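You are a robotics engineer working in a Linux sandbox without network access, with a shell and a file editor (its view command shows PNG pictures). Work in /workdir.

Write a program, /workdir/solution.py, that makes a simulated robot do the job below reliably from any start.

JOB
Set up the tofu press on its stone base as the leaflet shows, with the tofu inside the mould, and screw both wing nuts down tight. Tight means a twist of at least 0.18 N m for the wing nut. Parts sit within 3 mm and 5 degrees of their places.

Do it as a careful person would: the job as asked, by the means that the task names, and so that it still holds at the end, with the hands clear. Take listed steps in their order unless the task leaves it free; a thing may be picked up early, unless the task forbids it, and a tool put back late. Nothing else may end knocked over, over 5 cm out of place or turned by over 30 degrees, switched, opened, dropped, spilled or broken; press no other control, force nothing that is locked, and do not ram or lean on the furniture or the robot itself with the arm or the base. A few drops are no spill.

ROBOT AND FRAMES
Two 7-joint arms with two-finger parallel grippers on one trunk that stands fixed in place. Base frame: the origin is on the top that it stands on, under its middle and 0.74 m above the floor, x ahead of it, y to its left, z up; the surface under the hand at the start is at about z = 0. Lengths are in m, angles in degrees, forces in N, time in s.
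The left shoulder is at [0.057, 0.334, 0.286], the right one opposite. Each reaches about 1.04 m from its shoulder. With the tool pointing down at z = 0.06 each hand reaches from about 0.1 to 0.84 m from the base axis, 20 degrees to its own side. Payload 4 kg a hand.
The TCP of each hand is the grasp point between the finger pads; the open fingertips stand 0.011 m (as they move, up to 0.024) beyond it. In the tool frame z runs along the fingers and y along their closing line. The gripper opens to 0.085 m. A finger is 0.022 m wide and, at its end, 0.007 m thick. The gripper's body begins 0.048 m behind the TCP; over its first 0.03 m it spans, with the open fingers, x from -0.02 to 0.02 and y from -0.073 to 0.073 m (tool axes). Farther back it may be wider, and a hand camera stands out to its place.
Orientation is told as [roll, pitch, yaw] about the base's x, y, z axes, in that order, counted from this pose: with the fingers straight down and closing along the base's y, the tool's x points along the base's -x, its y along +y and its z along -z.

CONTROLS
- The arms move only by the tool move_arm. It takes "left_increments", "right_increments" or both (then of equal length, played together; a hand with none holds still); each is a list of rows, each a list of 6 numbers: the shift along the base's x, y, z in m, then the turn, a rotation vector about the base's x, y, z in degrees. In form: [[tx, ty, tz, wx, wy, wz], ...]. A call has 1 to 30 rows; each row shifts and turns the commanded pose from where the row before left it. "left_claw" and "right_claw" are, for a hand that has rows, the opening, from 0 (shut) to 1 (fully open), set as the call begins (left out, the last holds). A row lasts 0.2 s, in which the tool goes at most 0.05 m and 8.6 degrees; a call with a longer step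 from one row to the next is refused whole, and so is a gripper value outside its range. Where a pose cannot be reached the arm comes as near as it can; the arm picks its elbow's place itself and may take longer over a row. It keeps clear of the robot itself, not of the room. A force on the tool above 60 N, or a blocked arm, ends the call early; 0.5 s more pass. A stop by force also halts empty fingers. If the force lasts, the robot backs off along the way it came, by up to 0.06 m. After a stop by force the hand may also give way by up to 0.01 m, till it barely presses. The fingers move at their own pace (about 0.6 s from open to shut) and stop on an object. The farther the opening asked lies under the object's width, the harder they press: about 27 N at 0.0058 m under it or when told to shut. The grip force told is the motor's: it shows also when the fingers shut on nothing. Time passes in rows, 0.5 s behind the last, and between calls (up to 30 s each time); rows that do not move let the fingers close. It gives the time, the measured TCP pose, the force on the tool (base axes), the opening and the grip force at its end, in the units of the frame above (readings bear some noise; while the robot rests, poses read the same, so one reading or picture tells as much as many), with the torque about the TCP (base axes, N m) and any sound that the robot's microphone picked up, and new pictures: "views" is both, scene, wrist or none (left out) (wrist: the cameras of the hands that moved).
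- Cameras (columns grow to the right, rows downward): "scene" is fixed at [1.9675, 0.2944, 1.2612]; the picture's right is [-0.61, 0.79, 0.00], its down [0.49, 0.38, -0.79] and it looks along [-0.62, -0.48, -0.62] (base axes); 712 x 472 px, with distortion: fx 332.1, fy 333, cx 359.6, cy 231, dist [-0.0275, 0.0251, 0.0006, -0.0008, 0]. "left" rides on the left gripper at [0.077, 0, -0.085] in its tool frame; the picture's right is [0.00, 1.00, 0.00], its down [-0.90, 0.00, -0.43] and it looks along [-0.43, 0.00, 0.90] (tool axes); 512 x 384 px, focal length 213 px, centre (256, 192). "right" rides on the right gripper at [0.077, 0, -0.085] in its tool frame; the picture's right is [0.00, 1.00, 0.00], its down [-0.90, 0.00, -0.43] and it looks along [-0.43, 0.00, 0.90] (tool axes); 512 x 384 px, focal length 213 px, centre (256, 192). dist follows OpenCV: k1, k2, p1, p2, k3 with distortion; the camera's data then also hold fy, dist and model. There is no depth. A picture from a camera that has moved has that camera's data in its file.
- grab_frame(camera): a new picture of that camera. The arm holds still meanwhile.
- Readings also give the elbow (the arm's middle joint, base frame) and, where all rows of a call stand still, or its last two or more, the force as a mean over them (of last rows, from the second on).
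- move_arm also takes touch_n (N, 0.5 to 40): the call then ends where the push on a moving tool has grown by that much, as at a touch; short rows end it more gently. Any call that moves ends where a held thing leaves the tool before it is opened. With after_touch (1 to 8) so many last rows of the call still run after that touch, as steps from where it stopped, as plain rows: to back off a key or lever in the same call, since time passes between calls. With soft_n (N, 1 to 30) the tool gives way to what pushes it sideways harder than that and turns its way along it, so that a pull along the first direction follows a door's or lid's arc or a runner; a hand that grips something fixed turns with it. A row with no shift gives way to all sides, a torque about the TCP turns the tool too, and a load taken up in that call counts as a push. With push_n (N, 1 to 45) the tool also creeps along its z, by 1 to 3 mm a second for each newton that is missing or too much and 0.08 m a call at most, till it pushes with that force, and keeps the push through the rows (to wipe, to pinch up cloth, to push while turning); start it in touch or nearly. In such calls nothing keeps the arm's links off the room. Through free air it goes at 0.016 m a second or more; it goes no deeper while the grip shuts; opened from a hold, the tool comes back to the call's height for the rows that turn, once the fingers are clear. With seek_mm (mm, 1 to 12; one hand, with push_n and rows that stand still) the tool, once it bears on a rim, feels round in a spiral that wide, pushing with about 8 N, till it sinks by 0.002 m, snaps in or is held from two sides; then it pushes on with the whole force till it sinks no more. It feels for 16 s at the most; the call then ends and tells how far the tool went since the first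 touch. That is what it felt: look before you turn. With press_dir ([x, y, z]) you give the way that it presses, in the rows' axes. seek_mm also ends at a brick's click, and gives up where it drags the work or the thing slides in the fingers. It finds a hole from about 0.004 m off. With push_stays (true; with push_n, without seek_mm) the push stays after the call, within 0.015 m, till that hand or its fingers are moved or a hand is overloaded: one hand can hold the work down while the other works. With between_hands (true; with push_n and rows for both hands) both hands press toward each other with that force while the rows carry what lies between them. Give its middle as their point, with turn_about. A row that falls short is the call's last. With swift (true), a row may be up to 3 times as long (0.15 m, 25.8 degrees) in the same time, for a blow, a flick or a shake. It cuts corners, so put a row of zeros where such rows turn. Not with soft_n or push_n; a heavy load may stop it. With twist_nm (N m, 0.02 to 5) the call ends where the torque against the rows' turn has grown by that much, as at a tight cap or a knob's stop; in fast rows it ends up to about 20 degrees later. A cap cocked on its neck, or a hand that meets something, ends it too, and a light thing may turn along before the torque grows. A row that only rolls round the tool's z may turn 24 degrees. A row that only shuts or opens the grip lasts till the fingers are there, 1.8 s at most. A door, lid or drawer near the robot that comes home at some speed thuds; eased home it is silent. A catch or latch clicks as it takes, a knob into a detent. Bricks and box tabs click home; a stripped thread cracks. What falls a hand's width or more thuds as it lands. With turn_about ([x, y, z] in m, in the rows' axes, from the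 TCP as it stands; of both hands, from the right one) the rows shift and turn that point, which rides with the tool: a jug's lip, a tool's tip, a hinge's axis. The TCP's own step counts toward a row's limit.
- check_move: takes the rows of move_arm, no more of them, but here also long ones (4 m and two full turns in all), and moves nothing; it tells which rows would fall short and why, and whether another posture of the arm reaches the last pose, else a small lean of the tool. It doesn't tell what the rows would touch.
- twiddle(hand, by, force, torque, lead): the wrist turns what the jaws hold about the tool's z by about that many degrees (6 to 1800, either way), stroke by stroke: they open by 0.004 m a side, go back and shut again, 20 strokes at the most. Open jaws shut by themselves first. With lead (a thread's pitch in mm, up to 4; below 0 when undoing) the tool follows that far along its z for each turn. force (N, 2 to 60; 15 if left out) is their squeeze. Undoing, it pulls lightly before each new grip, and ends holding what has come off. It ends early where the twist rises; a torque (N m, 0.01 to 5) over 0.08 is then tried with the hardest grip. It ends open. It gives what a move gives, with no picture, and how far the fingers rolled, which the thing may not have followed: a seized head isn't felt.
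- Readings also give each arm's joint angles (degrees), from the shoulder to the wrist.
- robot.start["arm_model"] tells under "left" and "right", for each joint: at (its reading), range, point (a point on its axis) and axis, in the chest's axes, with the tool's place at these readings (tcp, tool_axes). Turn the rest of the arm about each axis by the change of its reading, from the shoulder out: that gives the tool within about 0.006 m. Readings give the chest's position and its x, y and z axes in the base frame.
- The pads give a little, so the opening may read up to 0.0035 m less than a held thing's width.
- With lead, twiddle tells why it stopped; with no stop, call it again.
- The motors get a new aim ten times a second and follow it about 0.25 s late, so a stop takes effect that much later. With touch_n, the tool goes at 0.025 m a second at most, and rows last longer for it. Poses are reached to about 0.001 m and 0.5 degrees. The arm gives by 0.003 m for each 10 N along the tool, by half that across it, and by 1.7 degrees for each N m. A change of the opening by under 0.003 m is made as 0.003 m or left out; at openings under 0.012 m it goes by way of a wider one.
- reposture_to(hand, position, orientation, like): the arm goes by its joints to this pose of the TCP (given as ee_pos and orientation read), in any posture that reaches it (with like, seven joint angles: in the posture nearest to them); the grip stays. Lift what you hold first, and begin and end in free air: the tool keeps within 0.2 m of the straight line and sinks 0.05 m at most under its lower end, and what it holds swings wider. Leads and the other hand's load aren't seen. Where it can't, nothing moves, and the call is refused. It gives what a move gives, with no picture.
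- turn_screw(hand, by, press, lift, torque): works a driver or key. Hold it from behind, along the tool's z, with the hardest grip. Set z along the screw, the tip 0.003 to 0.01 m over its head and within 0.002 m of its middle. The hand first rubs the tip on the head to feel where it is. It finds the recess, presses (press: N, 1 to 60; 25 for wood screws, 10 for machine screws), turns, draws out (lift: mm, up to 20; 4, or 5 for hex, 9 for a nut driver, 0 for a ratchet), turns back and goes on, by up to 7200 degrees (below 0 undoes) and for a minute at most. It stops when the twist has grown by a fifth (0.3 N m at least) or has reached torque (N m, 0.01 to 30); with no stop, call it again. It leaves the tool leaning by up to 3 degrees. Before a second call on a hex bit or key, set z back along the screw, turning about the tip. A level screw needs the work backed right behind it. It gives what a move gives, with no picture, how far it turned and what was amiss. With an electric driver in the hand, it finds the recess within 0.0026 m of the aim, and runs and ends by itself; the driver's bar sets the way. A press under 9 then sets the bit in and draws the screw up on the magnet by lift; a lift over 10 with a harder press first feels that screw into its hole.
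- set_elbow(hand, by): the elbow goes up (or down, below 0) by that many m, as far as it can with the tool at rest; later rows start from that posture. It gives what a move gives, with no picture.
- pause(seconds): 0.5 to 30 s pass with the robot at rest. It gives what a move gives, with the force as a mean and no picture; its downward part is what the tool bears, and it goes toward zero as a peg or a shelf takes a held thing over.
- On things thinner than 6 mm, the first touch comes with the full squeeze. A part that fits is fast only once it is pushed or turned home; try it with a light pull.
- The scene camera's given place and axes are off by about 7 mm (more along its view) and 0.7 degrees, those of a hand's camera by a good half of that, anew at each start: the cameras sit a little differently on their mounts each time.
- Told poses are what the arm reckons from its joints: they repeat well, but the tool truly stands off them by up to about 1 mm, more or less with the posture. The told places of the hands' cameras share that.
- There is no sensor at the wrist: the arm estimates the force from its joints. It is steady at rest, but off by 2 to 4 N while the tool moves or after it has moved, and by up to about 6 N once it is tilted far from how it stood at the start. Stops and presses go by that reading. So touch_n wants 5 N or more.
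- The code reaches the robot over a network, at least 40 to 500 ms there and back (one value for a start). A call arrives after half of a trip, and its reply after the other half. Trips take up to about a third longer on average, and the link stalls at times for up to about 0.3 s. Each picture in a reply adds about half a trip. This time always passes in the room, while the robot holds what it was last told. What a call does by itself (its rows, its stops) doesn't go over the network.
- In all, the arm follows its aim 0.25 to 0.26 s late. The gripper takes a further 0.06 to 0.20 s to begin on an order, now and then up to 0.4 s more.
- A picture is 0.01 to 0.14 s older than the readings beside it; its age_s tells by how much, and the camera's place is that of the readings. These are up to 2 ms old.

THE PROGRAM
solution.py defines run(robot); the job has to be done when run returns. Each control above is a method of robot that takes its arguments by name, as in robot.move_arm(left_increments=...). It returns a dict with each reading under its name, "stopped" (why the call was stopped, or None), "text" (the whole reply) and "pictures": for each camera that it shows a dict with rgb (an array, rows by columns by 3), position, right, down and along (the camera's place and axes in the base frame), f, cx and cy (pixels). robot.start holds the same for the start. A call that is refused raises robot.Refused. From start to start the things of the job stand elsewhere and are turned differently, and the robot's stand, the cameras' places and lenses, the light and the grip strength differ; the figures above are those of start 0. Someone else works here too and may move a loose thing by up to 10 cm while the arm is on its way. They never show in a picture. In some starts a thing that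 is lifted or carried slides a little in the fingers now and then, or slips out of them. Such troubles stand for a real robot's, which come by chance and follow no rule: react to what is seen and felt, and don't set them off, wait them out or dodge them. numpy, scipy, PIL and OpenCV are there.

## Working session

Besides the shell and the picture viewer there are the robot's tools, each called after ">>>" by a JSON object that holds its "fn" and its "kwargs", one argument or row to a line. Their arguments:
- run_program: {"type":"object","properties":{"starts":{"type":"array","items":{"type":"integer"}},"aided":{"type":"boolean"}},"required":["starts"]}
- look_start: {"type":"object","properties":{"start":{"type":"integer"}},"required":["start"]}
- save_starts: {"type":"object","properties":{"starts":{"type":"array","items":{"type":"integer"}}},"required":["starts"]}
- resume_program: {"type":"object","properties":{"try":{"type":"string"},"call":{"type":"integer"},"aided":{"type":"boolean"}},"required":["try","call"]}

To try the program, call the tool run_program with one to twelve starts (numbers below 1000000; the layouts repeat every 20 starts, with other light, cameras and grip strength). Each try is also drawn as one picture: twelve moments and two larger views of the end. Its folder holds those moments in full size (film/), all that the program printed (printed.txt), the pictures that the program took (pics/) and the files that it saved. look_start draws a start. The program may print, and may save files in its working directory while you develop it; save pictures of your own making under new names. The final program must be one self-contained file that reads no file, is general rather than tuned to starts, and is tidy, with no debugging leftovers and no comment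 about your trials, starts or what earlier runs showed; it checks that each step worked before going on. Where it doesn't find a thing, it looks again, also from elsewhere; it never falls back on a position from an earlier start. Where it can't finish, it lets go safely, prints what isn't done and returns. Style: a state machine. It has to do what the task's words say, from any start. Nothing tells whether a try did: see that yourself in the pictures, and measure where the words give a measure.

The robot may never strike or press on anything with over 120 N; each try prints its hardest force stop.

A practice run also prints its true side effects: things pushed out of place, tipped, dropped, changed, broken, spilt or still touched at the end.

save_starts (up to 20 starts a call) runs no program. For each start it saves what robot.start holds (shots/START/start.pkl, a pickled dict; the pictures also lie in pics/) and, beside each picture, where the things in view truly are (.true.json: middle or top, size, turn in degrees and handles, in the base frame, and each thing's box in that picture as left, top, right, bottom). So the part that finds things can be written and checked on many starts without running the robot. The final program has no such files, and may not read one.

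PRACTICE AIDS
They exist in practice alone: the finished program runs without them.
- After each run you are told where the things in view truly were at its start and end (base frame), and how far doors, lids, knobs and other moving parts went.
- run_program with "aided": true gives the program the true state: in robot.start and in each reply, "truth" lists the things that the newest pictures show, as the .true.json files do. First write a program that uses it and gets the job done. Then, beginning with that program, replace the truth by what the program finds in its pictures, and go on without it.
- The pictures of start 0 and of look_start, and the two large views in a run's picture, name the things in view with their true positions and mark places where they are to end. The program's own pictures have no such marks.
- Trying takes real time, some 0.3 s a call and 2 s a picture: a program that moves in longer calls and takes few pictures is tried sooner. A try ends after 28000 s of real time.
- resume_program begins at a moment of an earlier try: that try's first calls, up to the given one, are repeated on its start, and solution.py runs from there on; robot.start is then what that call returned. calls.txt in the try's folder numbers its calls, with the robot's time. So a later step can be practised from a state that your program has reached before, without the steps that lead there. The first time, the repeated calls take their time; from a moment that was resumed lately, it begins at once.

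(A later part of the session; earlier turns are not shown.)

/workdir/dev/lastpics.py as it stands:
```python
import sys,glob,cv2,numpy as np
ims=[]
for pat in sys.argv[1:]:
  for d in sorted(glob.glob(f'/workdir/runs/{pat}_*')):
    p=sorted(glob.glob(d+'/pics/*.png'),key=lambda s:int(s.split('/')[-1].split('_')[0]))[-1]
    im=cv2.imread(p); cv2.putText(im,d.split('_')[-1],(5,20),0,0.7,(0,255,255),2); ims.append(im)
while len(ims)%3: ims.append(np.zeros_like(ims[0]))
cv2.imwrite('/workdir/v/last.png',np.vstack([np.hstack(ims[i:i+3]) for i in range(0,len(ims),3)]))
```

>>> {"fn": "run_program", "kwargs": {
  "starts": [106,107,108,109,110,111,112]
}}

```text
start 106: the program ran to its end; ended at 1856 s after 1030 calls; force stops 0; side effects: none; picture: runs/058_start106/film.png
truly, at the start (base frame, m): stone press base middle [0.468, -0.025, 0.076], turned -92.0 degrees; drain board middle [0.569, -0.316, 0.019], turned 95.0 degrees; block of tofu middle [0.462, -0.375, 0.023], turned 95.0 degrees; pressing board middle [0.381, -0.382, 0.024], turned 95.0 degrees; round pressure block middle [0.467, -0.262, 0.023], turned 90.0 degrees; press crossbar middle [0.547, 0.369, 0.02], turned -175.0 degrees; long mould board middle [0.49, 0.23, 0.035], turned 90.0 degrees; short mould board middle [0.59, 0.23, 0.035], turned 90.0 degrees; long mould board middle [0.44, 0.23, 0.035], turned 90.0 degrees; short mould board middle [0.54, 0.23, 0.035], turned 90.0 degrees; wing nut middle [0.346, -0.295, 0.014], turned 165.0 degrees; wing nut middle [0.383, 0.167, 0.014], turned -30.0 degrees; mould board tray middle [0.475, 0.265, 0.009], turned 90.0 degrees; tofu tray middle [0.49, -0.323, 0.007], turned 95.0 degrees; tofu press leaflet middle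 [0.199, -0.037, 0.133], turned 89.0 degrees
truly, at the end (base frame, m): stone press base middle [0.468, -0.025, 0.076], turned -92.0 degrees; drain board middle [0.468, -0.024, 0.036], turned 88.0 degrees; pressing board middle [0.469, -0.025, 0.093], turned 88.0 degrees; round pressure block middle [0.469, -0.025, 0.102], turned 65.0 degrees; press crossbar middle [0.468, -0.025, 0.127], turned 87.0 degrees; long mould board middle [0.502, -0.026, 0.06], turned 87.0 degrees; short mould board middle [0.465, -0.08, 0.06], turned 178.0 degrees; long mould board middle [0.434, -0.024, 0.06], turned 87.0 degrees; short mould board middle [0.47, 0.03, 0.06], turned 178.0 degrees; wing nut middle [0.472, 0.079, 0.146], turned 155.0 degrees; wing nut middle [0.464, -0.129, 0.146], turned -87.0 degrees; patchwork cloth middle [0.271, 0.533, 0.024], its own corners [[0.268, 0.545, 0.006], [0.3, 0.649, 0.006], [0.241, 0.496, 0.031], [0.302, 0.48, 0.014]], 15% lying open; flat bamboo basket middle [0.295, 0.545, 0.018], turned 90.0 degrees; tofu tray middle [0.49, -0.323, 0.007], turned 95.0 degrees; mould board tray middle [0.475, 0.265, 0.009], turned 90.0 degrees
The press is set up and both nuts are tight.

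start 107: the program ran to its end; ended at 2011 s after 1093 calls; force stops 0; side effects: none; picture: runs/058_start107/film.png
truly, at the start (base frame, m): stone press base middle [0.515, 0.017, 0.076], turned -36.0 degrees; drain board middle [0.618, -0.279, 0.019], turned 94.0 degrees; block of tofu middle [0.509, -0.336, 0.023], turned 94.0 degrees; pressing board middle [0.428, -0.342, 0.024], turned 94.0 degrees; round pressure block middle [0.515, -0.207, 0.023], turned 121.0 degrees; press crossbar middle [0.525, 0.4, 0.02], turned -180.0 degrees; long mould board middle [0.54, 0.28, 0.035], turned 90.0 degrees; short mould board middle [0.64, 0.28, 0.035], turned 90.0 degrees; long mould board middle [0.49, 0.28, 0.035], turned 90.0 degrees; short mould board middle [0.59, 0.28, 0.035], turned 90.0 degrees; wing nut middle [0.39, -0.189, 0.014], turned 100.0 degrees; wing nut middle [0.436, 0.211, 0.014], turned -141.0 degrees; tofu press leaflet middle [0.248, -0.018, 0.133], turned 91.0 degrees; tofu tray middle [0.538, -0.284, 0.007], turned 94.0 degrees; mould board tray middle [0.525, 0.315, 0.009], turned 90.0 degrees
truly, at the end (base frame, m): stone press base middle [0.515, 0.017, 0.076], turned -36.0 degrees; drain board middle [0.515, 0.017, 0.036], turned 144.0 degrees; block of tofu middle [0.515, 0.017, 0.056], turned 144.0 degrees; pressing board middle [0.516, 0.017, 0.093], turned 144.0 degrees; round pressure block middle [0.515, 0.017, 0.102], turned 140.0 degrees; press crossbar middle [0.516, 0.017, 0.127], turned 144.0 degrees; long mould board middle [0.535, 0.044, 0.06], turned 144.0 degrees; short mould board middle [0.471, 0.049, 0.06], turned 54.0 degrees; long mould board middle [0.496, -0.011, 0.06], turned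 144.0 degrees; short mould board middle [0.56, -0.016, 0.06], turned 55.0 degrees; wing nut middle [0.431, 0.078, 0.146], turned 62.0 degrees; wing nut middle [0.6, -0.044, 0.146], turned 144.0 degrees; patchwork cloth middle [0.321, 0.583, 0.024], its own corners [[0.318, 0.595, 0.006], [0.35, 0.699, 0.006], [0.291, 0.546, 0.031], [0.352, 0.53, 0.014]], 15% lying open; flat bamboo basket middle [0.345, 0.595, 0.018], turned 90.0 degrees; mould board tray middle [0.525, 0.315, 0.009], turned 90.0 degrees; tofu tray middle [0.538, -0.284, 0.007], turned 94.0 degrees
long board: the left hand did not reach its goal (stopped in row 12 (left hand): the held thing left the tool; the commanded pose is now the measured one)
The press is set up and both nuts are tight.

start 108: the program ran to its end; ended at 1643 s after 991 calls; force stops 0; side effects: none; picture: runs/058_start108/film.png
truly, at the start (base frame, m): stone press base middle [0.523, -0.082, 0.076], turned -176.0 degrees; drain board middle [0.617, -0.351, 0.019], turned 88.0 degrees; block of tofu middle [0.503, -0.397, 0.023], turned 88.0 degrees; pressing board middle [0.422, -0.393, 0.024], turned 88.0 degrees; round pressure block middle [0.513, -0.252, 0.023], turned -131.0 degrees; press crossbar middle [0.525, 0.3, 0.02], turned -180.0 degrees; long mould board middle [0.54, 0.18, 0.035], turned 90.0 degrees; short mould board middle [0.64, 0.18, 0.035], turned 90.0 degrees; long mould board middle [0.49, 0.18, 0.035], turned 90.0 degrees; short mould board middle [0.59, 0.18, 0.035], turned 90.0 degrees; wing nut middle [0.335, -0.337, 0.009], turned -59.0 degrees; wing nut middle [0.396, 0.146, 0.014], turned 176.0 degrees; tofu tray middle [0.537, -0.348, 0.007], turned 88.0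 degrees; mould board tray middle [0.525, 0.215, 0.009], turned 90.0 degrees; tofu press leaflet middle [0.241, -0.072, 0.133], turned 89.0 degrees
truly, at the end (base frame, m): stone press base middle [0.523, -0.083, 0.076], turned -176.0 degrees; drain board middle [0.524, -0.083, 0.036], turned 4.0 degrees; pressing board middle [0.523, -0.083, 0.092], turned 3.0 degrees; round pressure block middle [0.523, -0.083, 0.102], turned -136.0 degrees; press crossbar middle [0.523, -0.083, 0.127], turned -176.0 degrees; long mould board middle [0.521, -0.05, 0.06], turned -176.0 degrees; short mould board middle [0.578, -0.081, 0.06], turned 94.0 degrees; long mould board middle [0.526, -0.118, 0.06], turned -176.0 degrees; short mould board middle [0.469, -0.088, 0.06], turned 94.0 degrees; wing nut middle [0.42, -0.089, 0.146], turned -120.0 degrees; wing nut middle [0.627, -0.076, 0.146], turned 146.0 degrees; patchwork cloth middle [0.32, 0.483, 0.024], its own corners [[0.317, 0.495, 0.006], [0.35, 0.599, 0.006], [0.291, 0.447, 0.031], [0.352, 0.43, 0.014]], 15% lying open; flat bamboo basket middle [0.345, 0.495, 0.018], turned 90.0 degrees; tofu tray middle [0.537, -0.348, 0.007], turned 88.0 degrees; mould board tray middle [0.525, 0.215, 0.009], turned 90.0 degrees
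The press is set up and both nuts are tight.

start 109: the program ran to its end; ended at 1628 s after 960 calls; force stops 0; side effects: none; picture: runs/058_start109/film.png
truly, at the start (base frame, m): stone press base middle [0.522, 0.015, 0.076], turned -62.0 degrees; drain board middle [0.574, -0.282, 0.019], turned 91.0 degrees; block of tofu middle [0.463, -0.334, 0.023], turned 91.0 degrees; pressing board middle [0.376, -0.216, 0.024], turned -92.0 degrees; round pressure block middle [0.477, -0.214, 0.023], turned -2.0 degrees; press crossbar middle [0.45, 0.406, 0.02], turned -180.0 degrees; long mould board middle [0.49, 0.28, 0.035], turned 90.0 degrees; short mould board middle [0.59, 0.28, 0.035], turned 90.0 degrees; long mould board middle [0.44, 0.28, 0.035], turned 90.0 degrees; short mould board middle [0.54, 0.28, 0.035], turned 90.0 degrees; wing nut middle [0.272, -0.292, 0.009], turned 71.0 degrees; wing nut middle [0.34, 0.326, 0.014], turned 10.0 degrees; mould board tray middle [0.475, 0.315, 0.009], turned 90.0 degrees; tofu tray middle [0.494, -0.284, 0.007], turned 91.0 degrees; tofu press leaflet middle [0.189, 0.014, 0.133], turned 88.0 degrees
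truly, at the end (base frame, m): stone press base middle [0.522, 0.015, 0.076], turned -62.0 degrees; drain board middle [0.521, 0.016, 0.036], turned 118.0 degrees; pressing board middle [0.522, 0.015, 0.093], turned -62.0 degrees; round pressure block middle [0.523, 0.016, 0.102], turned 6.0 degrees; press crossbar middle [0.521, 0.015, 0.127], turned 118.0 degrees; long mould board middle [0.491, 0.0, 0.06], turned 118.0 degrees; short mould board middle [0.547, -0.033, 0.06], turned 28.0 degrees; long mould board middle [0.551, 0.031, 0.06], turned 118.0 degrees; short mould board middle [0.496, 0.064, 0.06], turned 28.0 degrees; wing nut middle [0.473, 0.107, 0.146], turned 41.0 degrees; wing nut middle [0.571, -0.076, 0.146], turned -34.0 degrees; patchwork cloth middle [0.27, 0.583, 0.024], its own corners [[0.267, 0.595, 0.006], [0.3, 0.699, 0.006], [0.241, 0.546, 0.031], [0.302, 0.53, 0.014]], 15% lying open; mould board tray middle [0.475, 0.315, 0.009], turned 90.0 degrees; flat bamboo basket middle [0.295, 0.595, 0.018], turned 90.0 degrees; tofu tray middle [0.494, -0.284, 0.007], turned 91.0 degrees
pressing board: it is not where it was seen
The press is set up and both nuts are tight.

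start 110: the program ran to its end; ended at 1725 s after 1025 calls; force stops 0; side effects: none; picture: runs/058_start110/film.png
truly, at the start (base frame, m): stone press base middle [0.536, 0.008, 0.076], turned 2.0 degrees; drain board middle [0.609, -0.268, 0.019], turned 89.0 degrees; block of tofu middle [0.496, -0.317, 0.023], turned 89.0 degrees; pressing board middle [0.415, -0.316, 0.024], turned 89.0 degrees; round pressure block middle [0.511, -0.168, 0.023], turned -144.0 degrees; press crossbar middle [0.603, 0.413, 0.02], turned -11.0 degrees; long mould board middle [0.54, 0.28, 0.035], turned 90.0 degrees; short mould board middle [0.64, 0.28, 0.035], turned 90.0 degrees; long mould board middle [0.49, 0.28, 0.035], turned 90.0 degrees; short mould board middle [0.59, 0.28, 0.035], turned 90.0 degrees; wing nut middle [0.3, -0.316, 0.009], turned 174.0 degrees; wing nut middle [0.438, 0.355, 0.014], turned 26.0 degrees; tofu tray middle [0.529, -0.267, 0.007], turned 89.0 degrees; tofu press leaflet middle [0.243, 0.043, 0.133], turned 89.0 degrees; mould board tray middle [0.525, 0.315, 0.009], turned 90.0 degrees
truly, at the end (base frame, m): stone press base middle [0.536, 0.008, 0.076], turned 2.0 degrees; drain board middle [0.536, 0.008, 0.036], turned 2.0 degrees; pressing board middle [0.537, 0.007, 0.093], turned 3.0 degrees; round pressure block middle [0.537, 0.007, 0.102], turned -156.0 degrees; press crossbar middle [0.536, 0.008, 0.127], turned 2.0 degrees; long mould board middle [0.535, 0.042, 0.06], turned -178.0 degrees; short mould board middle [0.591, 0.01, 0.06], turned 92.0 degrees; long mould board middle [0.538, -0.026, 0.06], turned -178.0 degrees; short mould board middle [0.482, 0.006, 0.06], turned 93.0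 degrees; wing nut middle [0.64, 0.012, 0.146], turned 142.0 degrees; wing nut middle [0.432, 0.004, 0.146], turned -40.0 degrees; patchwork cloth middle [0.321, 0.583, 0.024], its own corners [[0.318, 0.595, 0.006], [0.35, 0.699, 0.006], [0.291, 0.546, 0.031], [0.352, 0.53, 0.014]], 15% lying open; flat bamboo basket middle [0.345, 0.595, 0.018], turned 90.0 degrees; mould board tray middle [0.525, 0.315, 0.009], turned 90.0 degrees; tofu tray middle [0.529, -0.267, 0.007], turned 89.0 degrees
wing nut: the right hand did not reach its goal (stopped in row 4 (right hand): the held thing left the tool; the commanded pose is now the measured one)
The press is set up and both nuts are tight.

start 111: the program ran to its end; ended at 1833 s after 983 calls; force stops 0; side effects: none; picture: runs/058_start111/film.png
truly, at the start (base frame, m): stone press base middle [0.501, 0.067, 0.076], turned -145.0 degrees; drain board middle [0.584, -0.218, 0.019], turned 90.0 degrees; block of tofu middle [0.472, -0.268, 0.023], turned 90.0 degrees; pressing board middle [0.391, -0.268, 0.024], turned 90.0 degrees; round pressure block middle [0.49, -0.175, 0.023], turned 2.0 degrees; press crossbar middle [0.475, 0.45, 0.02], turned -180.0 degrees; long mould board middle [0.49, 0.33, 0.035], turned 90.0 degrees; short mould board middle [0.59, 0.33, 0.035], turned 90.0 degrees; long mould board middle [0.44, 0.33, 0.035], turned 90.0 degrees; short mould board middle [0.54, 0.33, 0.035], turned 90.0 degrees; wing nut middle [0.361, -0.146, 0.014], turned -175.0 degrees; wing nut middle [0.342, 0.308, 0.014], turned -135.0 degrees; mould board tray middle [0.475, 0.365, 0.009], turned 90.0 degrees; tofu tray middle [0.504, -0.218, 0.007], turned 90.0 degrees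; tofu press leaflet middle [0.189, -0.041, 0.133], turned 93.0 degrees
truly, at the end (base frame, m): stone press base middle [0.501, 0.067, 0.076], turned -146.0 degrees; drain board middle [0.501, 0.067, 0.036], turned 35.0 degrees; pressing board middle [0.501, 0.067, 0.093], turned 35.0 degrees; round pressure block middle [0.501, 0.068, 0.102], turned 32.0 degrees; press crossbar middle [0.501, 0.067, 0.127], turned -145.0 degrees; long mould board middle [0.52, 0.039, 0.06], turned 35.0 degrees; short mould board middle [0.545, 0.098, 0.06], turned 125.0 degrees; long mould board middle [0.481, 0.095, 0.06], turned 35.0 degrees; short mould board middle [0.455, 0.035, 0.06], turned 125.0 degrees; wing nut middle [0.587, 0.126, 0.146], turned 83.0 degrees; wing nut middle [0.415, 0.008, 0.146], turned -146.0 degrees; mould board tray middle [0.475, 0.365, 0.009], turned 90.0 degrees; patchwork cloth middle [0.271, 0.633, 0.024], its own corners [[0.268, 0.645, 0.006], [0.3, 0.749, 0.006], [0.241, 0.596, 0.031], [0.302, 0.58, 0.014]], 15% lying open; flat bamboo basket middle [0.295, 0.645, 0.018], turned 90.0 degrees; tofu tray middle [0.504, -0.218, 0.007], turned 90.0 degrees
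The press is set up and both nuts are tight.

start 112: the program ran to its end; ended at 1742 s after 927 calls; force stops 0; side effects: none; picture: runs/058_start112/film.png
truly, at the start (base frame, m): stone press base middle [0.58, -0.03, 0.076], turned 38.0 degrees; drain board middle [0.61, -0.321, 0.019], turned 92.0 degrees; block of tofu middle [0.499, -0.374, 0.023], turned 92.0 degrees; pressing board middle [0.409, -0.346, 0.024], turned -94.0 degrees; round pressure block middle [0.493, -0.254, 0.023], turned 92.0 degrees; press crossbar middle [0.525, 0.35, 0.02], turned -180.0 degrees; long mould board middle [0.54, 0.23, 0.035], turned 90.0 degrees; short mould board middle [0.64, 0.23, 0.035], turned 90.0 degrees; long mould board middle [0.49, 0.23, 0.035], turned 90.0 degrees; short mould board middle [0.59, 0.23, 0.035], turned 90.0 degrees; wing nut middle [0.325, -0.33, 0.009], turned 67.0 degrees; wing nut middle [0.32, 0.262, 0.009], turned 139.0 degrees; tofu press leaflet middle [0.24, -0.03, 0.133], turned 90.0 degrees; mould board tray middle [0.525, 0.265, 0.009], turned 90.0 degrees; tofu tray middle [0.53, -0.323, 0.007], turned 92.0 degrees; patchwork cloth middle [0.32, 0.533, 0.024], its own corners [[0.317, 0.545, 0.006], [0.35, 0.649, 0.006], [0.291, 0.497, 0.031], [0.352, 0.48, 0.014]], 15% lying open
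truly, at the end (base frame, m): stone press base middle [0.58, -0.03, 0.076], turned 37.0 degrees; drain board middle [0.58, -0.03, 0.036], turned 38.0 degrees; pressing board middle [0.58, -0.03, 0.093], turned -142.0 degrees; round pressure block middle [0.579, -0.03, 0.102], turned 69.0 degrees; press crossbar middle [0.581, -0.03, 0.127], turned -143.0 degrees; long mould board middle [0.559, -0.003, 0.06], turned 37.0 degrees; short mould board middle [0.536, -0.064, 0.06], turned 128.0 degrees; long mould board middle [0.601, -0.057, 0.06], turned 38.0 degrees; short mould board middle [0.623, 0.003, 0.06], turned 128.0 degrees; wing nut middle [0.663, 0.033, 0.146], turned 21.0 degrees; wing nut middle [0.498, -0.093, 0.146], turned 97.0 degrees; patchwork cloth middle [0.32, 0.533, 0.024], its own corners [[0.317, 0.545, 0.006], [0.35, 0.649, 0.006], [0.291, 0.497, 0.031], [0.352, 0.48, 0.014]], 15% lying open; flat bamboo basket middle [0.345, 0.545, 0.018], turned 90.0 degrees; tofu tray middle [0.53, -0.323, 0.007], turned 92.0 degrees; mould board tray middle [0.525, 0.265, 0.009], turned 90.0 degrees
The press is set up and both nuts are tight.
```

```bash
cd /workdir; python dev/lastpics.py 058
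```

```text
(no output)
```

View /workdir/v/last.png

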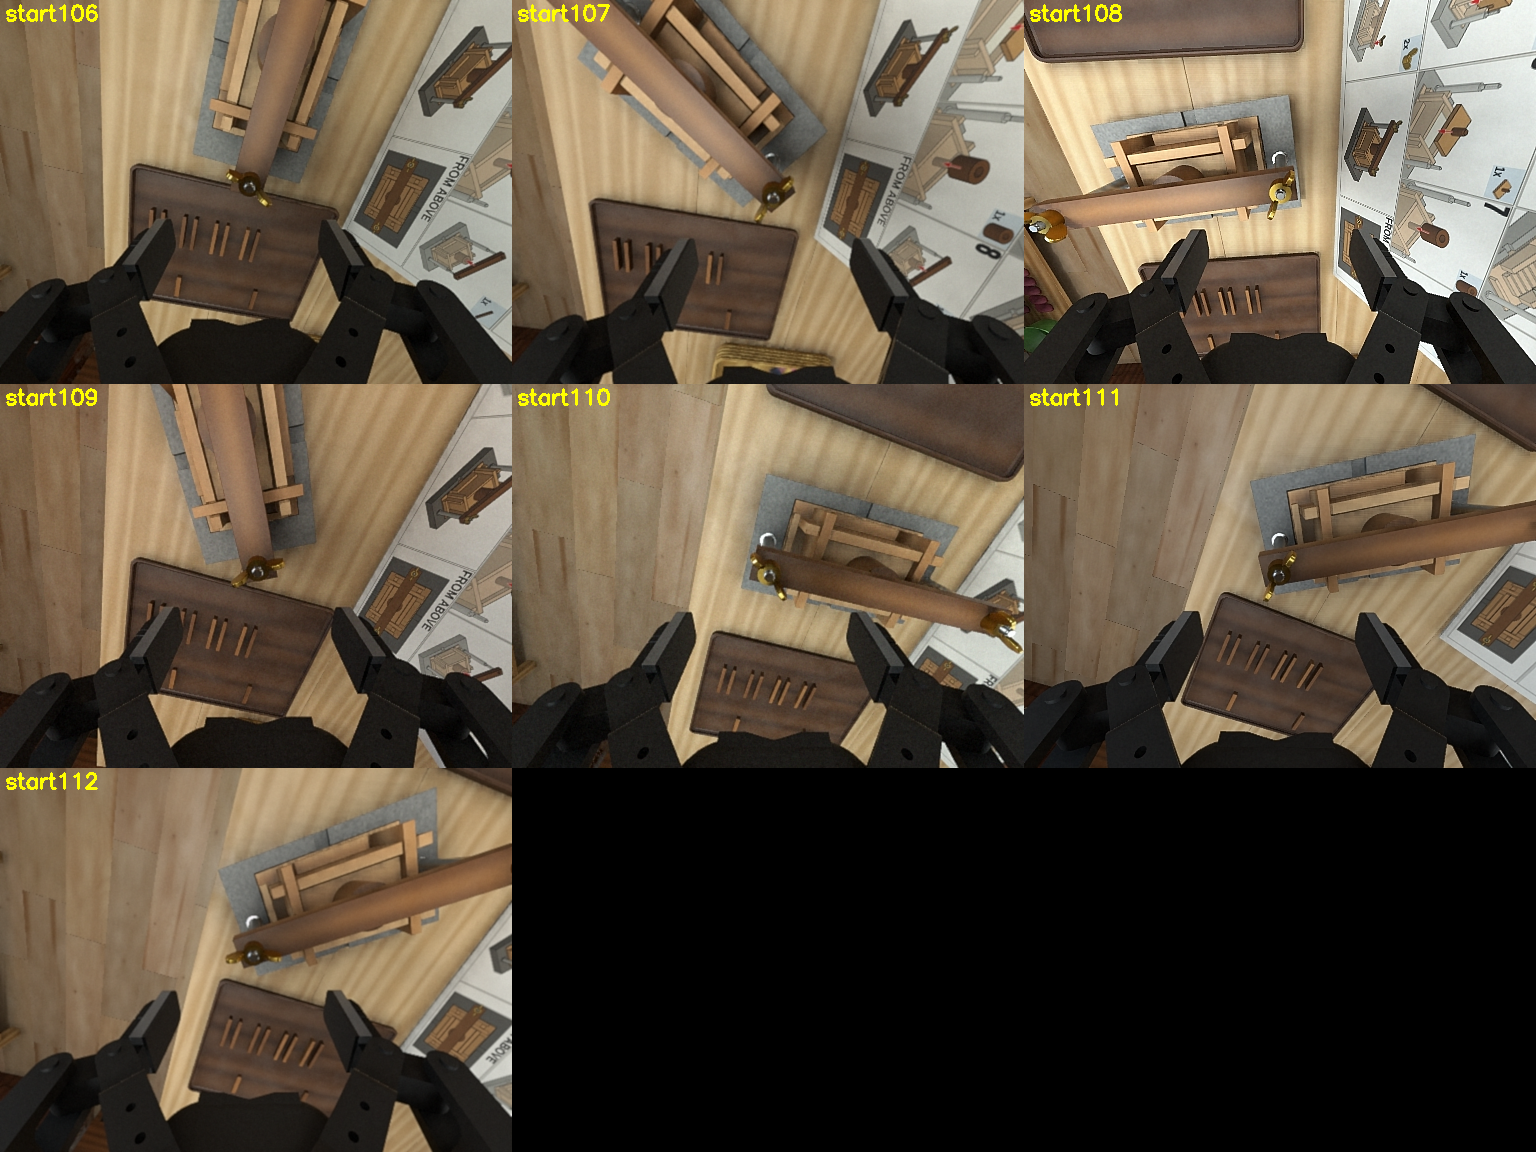

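>>> {"fn": "run_program", "kwargs": {
  "starts": [113,114,115,116,117,118,119]
}}

```text
start 113: the program ran to its end; ended at 1895 s after 1023 calls; force stops 0; side effects: none; picture: runs/059_start113/film.png
truly, at the start (base frame, m): stone press base middle [0.532, 0.034, 0.076], turned -12.0 degrees; drain board middle [0.605, -0.225, 0.019], turned 90.0 degrees; block of tofu middle [0.493, -0.275, 0.023], turned 90.0 degrees; pressing board middle [0.412, -0.275, 0.024], turned 90.0 degrees; round pressure block middle [0.49, -0.155, 0.023], turned 90.0 degrees; press crossbar middle [0.535, 0.44, 0.02], turned -1.0 degrees; long mould board middle [0.54, 0.33, 0.035], turned 90.0 degrees; short mould board middle [0.64, 0.33, 0.035], turned 90.0 degrees; long mould board middle [0.49, 0.33, 0.035], turned 90.0 degrees; short mould board middle [0.59, 0.33, 0.035], turned 90.0 degrees; wing nut middle [0.307, -0.191, 0.009], turned -88.0 degrees; wing nut middle [0.427, 0.306, 0.014], turned -169.0 degrees; tofu tray middle [0.525, -0.225, 0.007], turned 90.0 degrees; mould board tray middle [0.525, 0.365, 0.009], turned 90.0 degrees; tofu press leaflet middle [0.244, 0.069, 0.133], turned 90.0 degrees
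truly, at the end (base frame, m): stone press base middle [0.532, 0.034, 0.076], turned -13.0 degrees; drain board middle [0.532, 0.034, 0.036], turned -13.0 degrees; pressing board middle [0.532, 0.034, 0.093], turned 167.0 degrees; round pressure block middle [0.532, 0.034, 0.102], turned 75.0 degrees; press crossbar middle [0.532, 0.034, 0.127], turned -13.0 degrees; long mould board middle [0.54, 0.067, 0.06], turned 167.0 degrees; short mould board middle [0.479, 0.045, 0.06], turned 77.0 degrees; long mould board middle [0.526, 0.0, 0.06], turned 167.0 degrees; short mould board middle [0.586, 0.021, 0.06], turned 77.0 degrees; wing nut middle [0.634, 0.011, 0.146], turned -137.0 degrees; wing nut middle [0.431, 0.057, 0.146], turned 128.0 degrees; patchwork cloth middle [0.321, 0.633, 0.024], its own corners [[0.318, 0.645, 0.006], [0.35, 0.749, 0.006], [0.291, 0.596, 0.031], [0.352, 0.58, 0.014]], 15% lying open; mould board tray middle [0.525, 0.365, 0.009], turned 90.0 degrees; flat bamboo basket middle [0.345, 0.645, 0.018], turned 90.0 degrees; tofu tray middle [0.525, -0.225, 0.007], turned 90.0 degrees
drain board: the right hand did not reach its goal (stopped in row 9 (right hand): the held thing left the tool; the commanded pose is now the measured one)
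long board: the left hand did not reach its goal (stopped in row 1 (left hand): the held thing left the tool; the commanded pose is now the measured one)
The press is set up and both nuts are tight.

start 114: the program ran to its end; ended at 1886 s after 978 calls; force stops 0; side effects: none; picture: runs/059_start114/film.png
truly, at the start (base frame, m): stone press base middle [0.56, -0.064, 0.076], turned -25.0 degrees; drain board middle [0.624, -0.367, 0.019], turned 89.0 degrees; block of tofu middle [0.511, -0.415, 0.023], turned 89.0 degrees; pressing board middle [0.335, -0.372, 0.019], turned -119.0 degrees; round pressure block middle [0.516, -0.262, 0.023], turned -99.0 degrees; press crossbar middle [0.525, 0.3, 0.02], turned -180.0 degrees; long mould board middle [0.54, 0.18, 0.035], turned 90.0 degrees; short mould board middle [0.64, 0.18, 0.035], turned 90.0 degrees; long mould board middle [0.49, 0.18, 0.035], turned 90.0 degrees; short mould board middle [0.59, 0.18, 0.035], turned 90.0 degrees; wing nut middle [0.451, -0.328, 0.014], turned 103.0 degrees; wing nut middle [0.441, 0.238, 0.014], turned 6.0 degrees; mould board tray middle [0.525, 0.215, 0.009], turned 90.0 degrees; tofu press leaflet middle [0.234, -0.07, 0.133], turned 94.0 degrees; tofu tray middle [0.544, -0.365, 0.007], turned 89.0 degrees
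truly, at the end (base frame, m): stone press base middle [0.561, -0.064, 0.076], turned -25.0 degrees; drain board middle [0.56, -0.065, 0.036], turned 155.0 degrees; block of tofu middle [0.56, -0.064, 0.056], turned 155.0 degrees; pressing board middle [0.561, -0.064, 0.093], turned 155.0 degrees; round pressure block middle [0.56, -0.064, 0.102], turned -122.0 degrees; press crossbar middle [0.561, -0.065, 0.127], turned 155.0 degrees; long mould board middle [0.575, -0.035, 0.06], turned 155.0 degrees; short mould board middle [0.511, -0.043, 0.06], turned 65.0 degrees; long mould board middle [0.546, -0.096, 0.06], turned 155.0 degrees; short mould board middle [0.611, -0.089, 0.06], turned 66.0 degrees; wing nut middle [0.466, -0.02, 0.146], turned 29.0 degrees; wing nut middle [0.655, -0.109, 0.146], turned -39.0 degrees; tofu tray middle [0.544, -0.365, 0.007], turned 89.0 degrees; patchwork cloth middle [0.32, 0.483, 0.024], its own corners [[0.317, 0.495, 0.006], [0.35, 0.599, 0.006], [0.291, 0.447, 0.031], [0.352, 0.43, 0.014]], 15% lying open; flat bamboo basket middle [0.345, 0.495, 0.018], turned 90.0 degrees
The press is set up and both nuts are tight.

start 115: the program ran to its end; ended at 1876 s after 1081 calls; force stops 0; side effects: none; picture: runs/059_start115/film.png
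truly, at the start (base frame, m): stone press base middle [0.496, -0.025, 0.076], turned -150.0 degrees; drain board middle [0.563, -0.315, 0.019], turned 95.0 degrees; block of tofu middle [0.456, -0.376, 0.023], turned 95.0 degrees; pressing board middle [0.376, -0.383, 0.024], turned 95.0 degrees; round pressure block middle [0.442, -0.256, 0.023], turned 95.0 degrees; press crossbar middle [0.477, 0.356, 0.02], turned 179.0 degrees; long mould board middle [0.49, 0.236, 0.035], turned 89.0 degrees; short mould board middle [0.59, 0.234, 0.035], turned 89.0 degrees; long mould board middle [0.44, 0.236, 0.035], turned 89.0 degrees; short mould board middle [0.54, 0.235, 0.035], turned 89.0 degrees; wing nut middle [0.269, -0.324, 0.009], turned 148.0 degrees; wing nut middle [0.346, 0.17, 0.014], turned 37.0 degrees; mould board tray middle [0.475, 0.271, 0.009], turned 89.0 degrees; tofu tray middle [0.483, -0.323, 0.007], turned 95.0 degrees; tofu press leaflet middle [0.192, -0.03, 0.133], turned 92.0 degrees
truly, at the end (base frame, m): stone press base middle [0.496, -0.025, 0.076], turned -150.0 degrees; drain board middle [0.496, -0.024, 0.036], turned 30.0 degrees; pressing board middle [0.497, -0.025, 0.093], turned 31.0 degrees; round pressure block middle [0.497, -0.026, 0.102], turned 65.0 degrees; press crossbar middle [0.496, -0.025, 0.127], turned -150.0 degrees; long mould board middle [0.513, -0.054, 0.06], turned 31.0 degrees; short mould board middle [0.543, 0.003, 0.06], turned 120.0 degrees; long mould board middle [0.479, 0.005, 0.06], turned -150.0 degrees; short mould board middle [0.448, -0.053, 0.06], turned 120.0 degrees; wing nut middle [0.586, 0.027, 0.146], turned 78.0 degrees; wing nut middle [0.406, -0.078, 0.146], turned -43.0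 degrees; patchwork cloth middle [0.271, 0.533, 0.024], its own corners [[0.268, 0.545, 0.006], [0.3, 0.649, 0.006], [0.241, 0.496, 0.031], [0.302, 0.48, 0.014]], 15% lying open; flat bamboo basket middle [0.295, 0.545, 0.018], turned 90.0 degrees; tofu tray middle [0.483, -0.323, 0.007], turned 95.0 degrees; mould board tray middle [0.475, 0.271, 0.009], turned 89.0 degrees
long board: the left hand did not reach its goal (stopped in row 9 (left hand): the held thing left the tool; the commanded pose is now the measured one)
pressing board: the right hand did not reach its goal (stopped in row 9 (right hand): the held thing left the tool; the commanded pose is now the measured one)
wing nut: the right hand did not reach its goal (stopped in row 6 (right hand): the held thing left the tool; the commanded pose is now the measured one)
The press is set up and both nuts are tight.

start 116: the program ran to its end; ended at 1820 s after 929 calls; force stops 0; side effects: none; picture: runs/059_start116/film.png
truly, at the start (base frame, m): stone press base middle [0.467, 0.01, 0.076], turned -156.0 degrees; drain board middle [0.567, -0.27, 0.019], turned 91.0 degrees; block of tofu middle [0.456, -0.321, 0.023], turned 91.0 degrees; pressing board middle [0.375, -0.323, 0.024], turned 91.0 degrees; round pressure block middle [0.451, -0.202, 0.023], turned 91.0 degrees; press crossbar middle [0.494, 0.41, 0.02], turned -15.0 degrees; long mould board middle [0.49, 0.28, 0.035], turned 90.0 degrees; short mould board middle [0.59, 0.28, 0.035], turned 90.0 degrees; long mould board middle [0.44, 0.28, 0.035], turned 90.0 degrees; short mould board middle [0.54, 0.28, 0.035], turned 90.0 degrees; wing nut middle [0.343, -0.218, 0.014], turned -180.0 degrees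; wing nut middle [0.358, 0.304, 0.014], turned -104.0 degrees; mould board tray middle [0.475, 0.315, 0.009], turned 90.0 degrees; tofu tray middle [0.487, -0.271, 0.007], turned 91.0 degrees; tofu press leaflet middle [0.192, 0.02, 0.133], turned 88.0 degrees
truly, at the end (base frame, m): stone press base middle [0.467, 0.009, 0.076], turned -156.0 degrees; drain board middle [0.467, 0.01, 0.036], turned 24.0 degrees; pressing board middle [0.467, 0.01, 0.093], turned 24.0 degrees; round pressure block middle [0.468, 0.01, 0.102], turned 108.0 degrees; press crossbar middle [0.468, 0.01, 0.127], turned 24.0 degrees; long mould board middle [0.48, -0.022, 0.06], turned -156.0 degrees; short mould board middle [0.517, 0.031, 0.06], turned 114.0 degrees; long mould board middle [0.453, 0.04, 0.06], turned -156.0 degrees; short mould board middle [0.417, -0.013, 0.06], turned 114.0 degrees; wing nut middle [0.562, 0.051, 0.146], turned 144.0 degrees; wing nut middle [0.372, -0.033, 0.146], turned -144.0 degrees; patchwork cloth middle [0.27, 0.583, 0.024], its own corners [[0.267, 0.595, 0.006], [0.3, 0.699, 0.006], [0.241, 0.546, 0.031], [0.302, 0.53, 0.014]], 15% lying open; mould board tray middle [0.475, 0.315, 0.009], turned 90.0 degrees; flat bamboo basket middle [0.295, 0.595, 0.018], turned 90.0 degrees; tofu tray middle [0.487, -0.271, 0.007], turned 91.0 degrees
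The press is set up and both nuts are tight.

start 117: the program ran to its end; ended at 1669 s after 944 calls; force stops 0; side effects: none; picture: runs/059_start117/film.png
truly, at the start (base frame, m): stone press base middle [0.566, 0.017, 0.076], turned 56.0 degrees; drain board middle [0.611, -0.284, 0.019], turned 91.0 degrees; block of tofu middle [0.499, -0.336, 0.023], turned 91.0 degrees; pressing board middle [0.418, -0.337, 0.024], turned 91.0 degrees; round pressure block middle [0.495, -0.216, 0.023], turned 91.0 degrees; press crossbar middle [0.525, 0.4, 0.02], turned -180.0 degrees; long mould board middle [0.54, 0.28, 0.035], turned 90.0 degrees; short mould board middle [0.64, 0.28, 0.035], turned 90.0 degrees; long mould board middle [0.49, 0.28, 0.035], turned 90.0 degrees; short mould board middle [0.59, 0.28, 0.035], turned 90.0 degrees; wing nut middle [0.417, -0.217, 0.017], turned 91.0 degrees; wing nut middle [0.398, 0.205, 0.014], turned 132.0 degrees; tofu press leaflet middle [0.242, 0.03, 0.133], turned 88.0 degrees; tofu tray middle [0.531, -0.286, 0.007], turned 91.0 degrees; mould board tray middle [0.525, 0.315, 0.009], turned 90.0 degrees
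truly, at the end (base frame, m): stone press base middle [0.566, 0.017, 0.076], turned 55.0 degrees; drain board middle [0.567, 0.017, 0.036], turned 56.0 degrees; block of tofu middle [0.567, 0.017, 0.056], turned 56.0 degrees; pressing board middle [0.566, 0.017, 0.093], turned 56.0 degrees; round pressure block middle [0.566, 0.016, 0.102], turned 86.0 degrees; press crossbar middle [0.566, 0.017, 0.127], turned -125.0 degrees; long mould board middle [0.595, -0.003, 0.06], turned 56.0 degrees; short mould board middle [0.536, -0.029, 0.06], turned 146.0 degrees; long mould board middle [0.539, 0.035, 0.06], turned 56.0 degrees; short mould board middle [0.597, 0.062, 0.06], turned 146.0 degrees; wing nut middle [0.625, 0.103, 0.146], turned 54.0 degrees; wing nut middle [0.507, -0.069, 0.146], turned 59.0 degrees; patchwork cloth middle [0.321, 0.583, 0.024], its own corners [[0.318, 0.595, 0.006], [0.35, 0.699, 0.006], [0.291, 0.546, 0.031], [0.352, 0.53, 0.014]], 15% lying open; flat bamboo basket middle [0.345, 0.595, 0.018], turned 90.0 degrees; mould board tray middle [0.525, 0.315, 0.009], turned 90.0 degrees; tofu tray middle [0.531, -0.286, 0.007], turned 91.0 degrees
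The press is set up and both nuts are tight.

start 118: the program ran to its end; ended at 1738 s after 1053 calls; force stops 0; side effects: none; picture: runs/059_start118/film.png
truly, at the start (base frame, m): stone press base middle [0.527, 0.053, 0.076], turned -8.0 degrees; drain board middle [0.628, -0.284, 0.019], turned 91.0 degrees; block of tofu middle [0.517, -0.336, 0.023], turned 91.0 degrees; pressing board middle [0.436, -0.337, 0.024], turned 91.0 degrees; round pressure block middle [0.3, -0.37, 0.018], turned -34.0 degrees; press crossbar middle [0.525, 0.4, 0.02], turned -180.0 degrees; long mould board middle [0.54, 0.28, 0.035], turned 90.0 degrees; short mould board middle [0.64, 0.28, 0.035], turned 90.0 degrees; long mould board middle [0.49, 0.28, 0.035], turned 90.0 degrees; short mould board middle [0.59, 0.28, 0.035], turned 90.0 degrees; wing nut middle [0.449, -0.194, 0.014], turned -87.0 degrees; wing nut middle [0.391, 0.25, 0.014], turned -123.0 degrees; tofu tray middle [0.548, -0.285, 0.007], turned 91.0 degrees; tofu press leaflet middle [0.244, 0.039, 0.133], turned 91.0 degrees; mould board tray middle [0.525, 0.315, 0.009], turned 90.0 degrees
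truly, at the end (base frame, m): stone press base middle [0.527, 0.052, 0.076], turned -8.0 degrees; drain board middle [0.528, 0.052, 0.036], turned -8.0 degrees; pressing board middle [0.528, 0.051, 0.093], turned 172.0 degrees; round pressure block middle [0.528, 0.051, 0.102], turned -28.0 degrees; press crossbar middle [0.528, 0.052, 0.127], turned 172.0 degrees; long mould board middle [0.533, 0.085, 0.06], turned 172.0 degrees; short mould board middle [0.474, 0.059, 0.06], turned 82.0 degrees; long mould board middle [0.524, 0.017, 0.06], turned 172.0 degrees; short mould board middle [0.583, 0.043, 0.06], turned 82.0 degrees; wing nut middle [0.63, 0.038, 0.146], turned 135.0 degrees; wing nut middle [0.424, 0.066, 0.146], turned -143.0 degrees; patchwork cloth middle [0.321, 0.583, 0.024], its own corners [[0.318, 0.595, 0.006], [0.35, 0.699, 0.006], [0.291, 0.546, 0.031], [0.352, 0.53, 0.014]], 15% lying open; flat bamboo basket middle [0.345, 0.595, 0.018], turned 90.0 degrees; mould board tray middle [0.525, 0.315, 0.009], turned 90.0 degrees; tofu tray middle [0.548, -0.285, 0.007], turned 91.0 degrees
crossbar: the left hand did not reach its goal (stopped in row 7 (left hand): the held thing left the tool; the commanded pose is now the measured one)
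wing nut: the right hand did not reach its goal (stopped in row 11 (right hand): the held thing left the tool; the commanded pose is now the measured one)
The press is set up and both nuts are tight.

start 119: the program ran to its end; ended at 939 s after 260 calls; force stops 0; side effects: none; picture: runs/059_start119/film.png
truly, at the start (base frame, m): stone press base middle [0.512, 0.018, 0.076], turned -61.0 degrees; drain board middle [0.624, -0.29, 0.019], turned 88.0 degrees; block of tofu middle [0.51, -0.335, 0.023], turned 88.0 degrees; pressing board middle [0.303, -0.262, 0.019], turned 60.0 degrees; round pressure block middle [0.433, -0.353, 0.023], turned -3.0 degrees; press crossbar middle [0.525, 0.4, 0.02], turned -180.0 degrees; long mould board middle [0.54, 0.28, 0.035], turned 90.0 degrees; short mould board middle [0.64, 0.28, 0.035], turned 90.0 degrees; long mould board middle [0.49, 0.28, 0.035], turned 90.0 degrees; short mould board middle [0.59, 0.28, 0.035], turned 90.0 degrees; wing nut middle [0.463, -0.211, 0.014], turned 70.0 degrees; wing nut middle [0.414, 0.34, 0.014], turned 90.0 degrees; tofu press leaflet middle [0.248, 0.022, 0.133], turned 92.0 degrees; tofu tray middle [0.544, -0.286, 0.007], turned 88.0 degrees; mould board tray middle [0.525, 0.315, 0.009], turned 90.0 degrees
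truly, at the end (base frame, m): stone press base middle [0.512, 0.018, 0.076], turned -61.0 degrees; drain board middle [0.624, -0.29, 0.019], turned 88.0 degrees; block of tofu middle [0.51, -0.335, 0.023], turned 88.0 degrees; pressing board middle [0.303, -0.262, 0.019], turned 60.0 degrees; round pressure block middle [0.433, -0.353, 0.023], turned -3.0 degrees; press crossbar middle [0.525, 0.4, 0.02], turned -180.0 degrees; long mould board middle [0.54, 0.28, 0.035], turned 90.0 degrees; short mould board middle [0.64, 0.28, 0.035], turned 90.0 degrees; long mould board middle [0.49, 0.28, 0.035], turned 90.0 degrees; short mould board middle [0.59, 0.28, 0.035], turned 90.0 degrees; wing nut middle [0.414, 0.34, 0.014], turned 90.0 degrees; patchwork cloth middle [0.321, 0.583, 0.024], its own corners [[0.318, 0.595, 0.006], [0.35, 0.699, 0.006], [0.291, 0.546, 0.031], [0.352, 0.53, 0.014]], 15% lying open; flat bamboo basket middle [0.345, 0.595, 0.018], turned 90.0 degrees; mould board tray middle [0.525, 0.315, 0.009], turned 90.0 degrees; tofu tray middle [0.544, -0.286, 0.007], turned 88.0 degrees
drain board: it is nowhere to be seen
drain board: it is nowhere to be seen
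drain board: it is nowhere to be seen
drain board: it is nowhere to be seen
drain board: it is nowhere to be seen
drain board: it is nowhere to be seen
drain board: it is nowhere to be seen
drain board: it is nowhere to be seen
drain board: it is nowhere to be seen
Not done: drain board, tofu, long board, long board, short board, short board, pressing board, block, crossbar, wing nut, wing nut.
```

```bash
cd /workdir; ls runs/059_start119/pics | head -40; cat dev/lib.py; cat dev/off.py; cat dev/dbg.py
```

```text
000_left.json
000_left.png
000_right.json
000_right.png
000_scene.json
000_scene.png
006_right.json
006_right.png
009_right.json
009_right.png
013_right.json
013_right.png
017_right.json
017_right.png
020_right.json
020_right.png
024_right.json
024_right.png
028_right.json
028_right.png
031_right.json
031_right.png
035_right.json
035_right.png
042_left.json
042_left.png
045_left.json
045_left.png
049_left.json
049_left.png
053_left.json
053_left.png
056_left.json
056_left.png
060_left.json
060_left.png
064_left.json
064_left.png
067_left.json
067_left.png
import glob,pickle,time,sys
exec(''.join(open(f).read() for f in sorted(glob.glob('/workdir/src/*.py'))))
np.set_printoptions(precision=2,suppress=True,linewidth=170)
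class FakeArm:
    def __init__(s,name): s.name=name; s.mount=CAMERA; s.outline_margin=8*MM; s.opening=85
NAMES={'stone press base':'base','drain board':'drain board','block of tofu':'tofu','pressing board':'pressing board','round pressure block':'block','press crossbar':'crossbar','long mould board':'long board','short mould board':'short board','wing nut':'wing nut','mould board tray':'tray','tofu tray':'tray','tofu press leaflet':'leaflet'}
def load(path):
    L,T=pickle.load(open(path,'rb')); arms={h:FakeArm(h) for h in ('left','right')}; V=[]
    for tag,h,p,t,s in L:
        arms[h].opening=min(85,s[h+'_grip_width']*1000); v=View(p,arms[h]); v.tag=tag; v.rgb=p['rgb']; v.truth=t; v.state=s; V.append(v)
    return arms,V,[dict(t,kind=NAMES[t['name']]) for t in T if t['name'] in NAMES]
def draw(v,things,scale=3,scene=None,crop=True,hand=False,col=(0,255,0)):
    im=cv2.resize(np.ascontiguousarray(v.rgb[:,:,::-1]),None,fx=scale,fy=scale,interpolation=cv2.INTER_CUBIC); A=[]
    for t in things:
        i=v.visible_edges(t,scene or things)
        if len(i): A.append(v.project(apply(t.pose,t.shape.points[i]))[0])
    if hand:
        sh=Shape(v.hand_shape.solids[2:],spacing=2); A.append(v.project(apply(v.hand,sh.points[v.facing_edges(sh,v.hand)]))[0].clip(-5,600))
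    if not A: return im
    p=(np.vstack(A)+.5)*scale-.5
    for a in p: cv2.circle(im,tuple(np.round(a*8).astype(int)),6,col,-1,cv2.LINE_AA,3)
    if not crop: return im
    lo=np.maximum(p.min(0)-30,0).astype(int); hi=(p.max(0)+30).astype(int)
    return im[lo[1]:hi[1],lo[0]:hi[0]]
def tile(ims,W=2000):
    rows=[];cur=[];w=0
    for im in ims:
        if w+im.shape[1]>W and cur: rows.append(cur);cur=[];w=0
        cur.append(im);w+=im.shape[1]
    rows.append(cur); WW=max(sum(i.shape[1] for i in r) for r in rows); out=[]
    for r in rows:
        o=np.zeros((max(i.shape[0] for i in r),WW,3),np.uint8);x=0
        for i in r: o[:i.shape[0],x:x+i.shape[1]]=i;x+=i.shape[1]
        out.append(o)
    return np.vstack(out)
# offline harness: job=snapshot(run, call) with a kinematic fake robot (no vision)
exec(open('/workdir/dev/lib.py').read())
import builtins
QUIET=[0]
def note(*a):
    if not QUIET[0]: print(*a)
def record(*a): pass
class Fake:
    class Refused(Exception): pass
    def __init__(s): s.start=pickle.load(open('/workdir/shots/0/start.pkl','rb'))
    def check_move(s,**k): return {'text':''}
def fake_go(self,*w,opening=None,**k):
    self.pose=w[-1]; self.wrist_roll=-self.side*self.wrist_strain(self.pose)
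    if opening is not None: self.opening=opening
Arm.go=fake_go
def snapshot(run,call=None):
    run=sorted(glob.glob(f'/workdir/runs/{run}'))[-1]; S=pickle.load(open(run+'/snap.pkl','rb'))
    if call is None: return S
    n=max(k for k in S if k<=call); return restore(S[n])
def restore(s):
    j=Job(Fake()); j.todo=list(s['todo']); j.arm=j.arms[s['arm']]; j.uncalibrated=[]
    for k,L in s['bench'].items(): setattr(j.bench,k,[Thing(*t) for t in L])
    for t in j.bench.things: j.bench.make_room(t)
    for a in j.arms: a.go(a.parking,opening=85); a.is_tangled=False
    return j
def choose(j):
    j.next_part(); QUIET[0]+=1; j.plan(); QUIET[0]-=1
    return j.moves
def hover(j):
    m=j.moves[-1]; j.moves=[m]; j.arm=m.arm; a=m.arm; a.load=j.part; a.hold=inverse(m.grip.hand); a.opening=m.grip.width
    a.go(j.hand_for(FITS[j.part.kind].gates[0]+24)); j.part.pose=a.pose@a.hold; a.partner.go(a.partner.parking,opening=85); return a


import pickle as _pickle, time as _time
np.set_printoptions(precision=2, suppress=True, linewidth=200)
import os, copy as _copy
_LOG, _OUT, _ROBOT, _JOB, _SNAP = [], [], [], [], {}
def _snap():
    j = _JOB[0]; b = j.bench
    _SNAP[_ROBOT[0].n] = _copy.deepcopy(dict(todo=j.todo, arm=j.arms.index(j.arm), arms=[(a.mount, a.grey, a.offsets) for a in j.arms],
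        bench={k: [(t.kind, t.pose) for t in getattr(b, k)] for k in ('furnishings', 'loose', 'press', 'stands')}))
def _restore(j, spy):
    n, s = _pickle.load(open('/workdir/resume.pkl', 'rb')); spy.n = n
    j.todo = s['todo']; j.arm = j.arms[s['arm']]; j.uncalibrated = []
    for a, (a.mount, a.grey, a.offsets) in zip(j.arms, s['arms']): a.outline_margin = 1.5 * MM
    for k, L in s['bench'].items(): setattr(j.bench, k.replace('keep_out','stands'), [Thing(*t) for t in L if t[0] != 'surroundings'])
    for t in j.bench.things: j.bench.make_room(t)
def note(*a):
    if a[0] == 'next_part' and _JOB[0].placed is None: _snap()
    with open('notes.txt', 'a') as f: f.write('%4d ' % _ROBOT[0].n + ' '.join('%.2f' % x if isinstance(x, float) else str(x) for x in a).replace('np.float64','') + '\n')
def record(view, things):
    _LOG.append(dict(n=view.n, hand=view.arm.name, camera=view.camera, told=view.told, error=view.error, mount=view.arm.mount, things=[(t.kind, t.pose.copy()) for t in things]))
_NAMES={'stone press base':'base','drain board':'drain board','block of tofu':'tofu','pressing board':'pressing board','round pressure block':'block','press crossbar':'crossbar','long mould board':'long board','short mould board':'short board','wing nut':'wing nut'}
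def TRUTH(view, part):
    T = [t for t in (_ROBOT[0].pics[view.n][2] or []) if _NAMES.get(t['name']) == part.kind]
    if not T: return ''
    t = min(T, key=lambda t: np.linalg.norm(t['centre'] - part.centre))
    return 'T%s/%d' % (np.int32(np.round((t['centre'] - part.centre) * 1000)), t['tilt'])
class _Spy:
    def __init__(s, robot):
        s.r = robot; s.Refused = robot.Refused; s.start = robot.start; s.n = 0; s.pics = {}; s.last = robot.start
    def __getattr__(s, name):
        def call(**k):
            s.n += 1
            o = getattr(s.r, name)(**k)
            if name == 'grab_frame':
                s.pics[s.n] = (k['camera'], {a: b for a, b in o['pictures'][k['camera']].items() if a != 'rgb'}, o.get('truth'), {a: b for a, b in s.last.items() if a not in ('pictures', 'text', 'arm_model', 'truth')})
            elif name == 'check_move':
                if 'short' in o['text']: note('   check:', o['text'][:200])
            else:
                s.last = o
                if o['stopped'] and 'as much as was asked' not in o['stopped']: note('   stop:', o['stopped'])
                for line in o['text'].split('\n'):
                    if 'sound' in line or 'heard' in line: note('   SOUND', line)
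            return o
        return call
_init = View.__init__
def _view_init(self, picture, arm):
    _init(self, picture, arm); self.n = _ROBOT[0].n
View.__init__ = _view_init
_print = print
def print(*a):
    note('PRINT', *a); _print(_ROBOT[0].n, *a)
_run = run
def run(robot):
    spy = _Spy(robot); _ROBOT[:] = [spy]; t0 = _time.process_time()
    try:
        _JOB.append(Job(spy))
        if os.path.exists('/workdir/resume.pkl') and robot.start['time'] > 1:
            _restore(_JOB[0], spy)
        _JOB[0].run()
    finally:
        note('cpu', _time.process_time() - t0, 'MB', __import__('resource').getrusage(0).ru_maxrss / 1e3)
        _pickle.dump((spy.pics, _LOG), open('log.pkl', 'wb')); _pickle.dump(_SNAP, open('snap.pkl', 'wb'))
```

```bash
cd /workdir && python - <<'E'
import glob,cv2,numpy as np
ps=sorted(glob.glob('runs/059_start119/pics/*right.png'),key=lambda s:int(s.split('/')[-1].split('_')[0]))
ims=[]
for p in ps[:3]+ps[9:15]:
    im=cv2.imread(p); cv2.putText(im,p.split('/')[-1],(5,20),0,0.6,(0,255,255),2); ims.append(im)
cv2.imwrite('v/s.png',np.vstack([np.hstack(ims[i:i+3]) for i in range(0,9,3)]))
E
```

```text
(no output)
```

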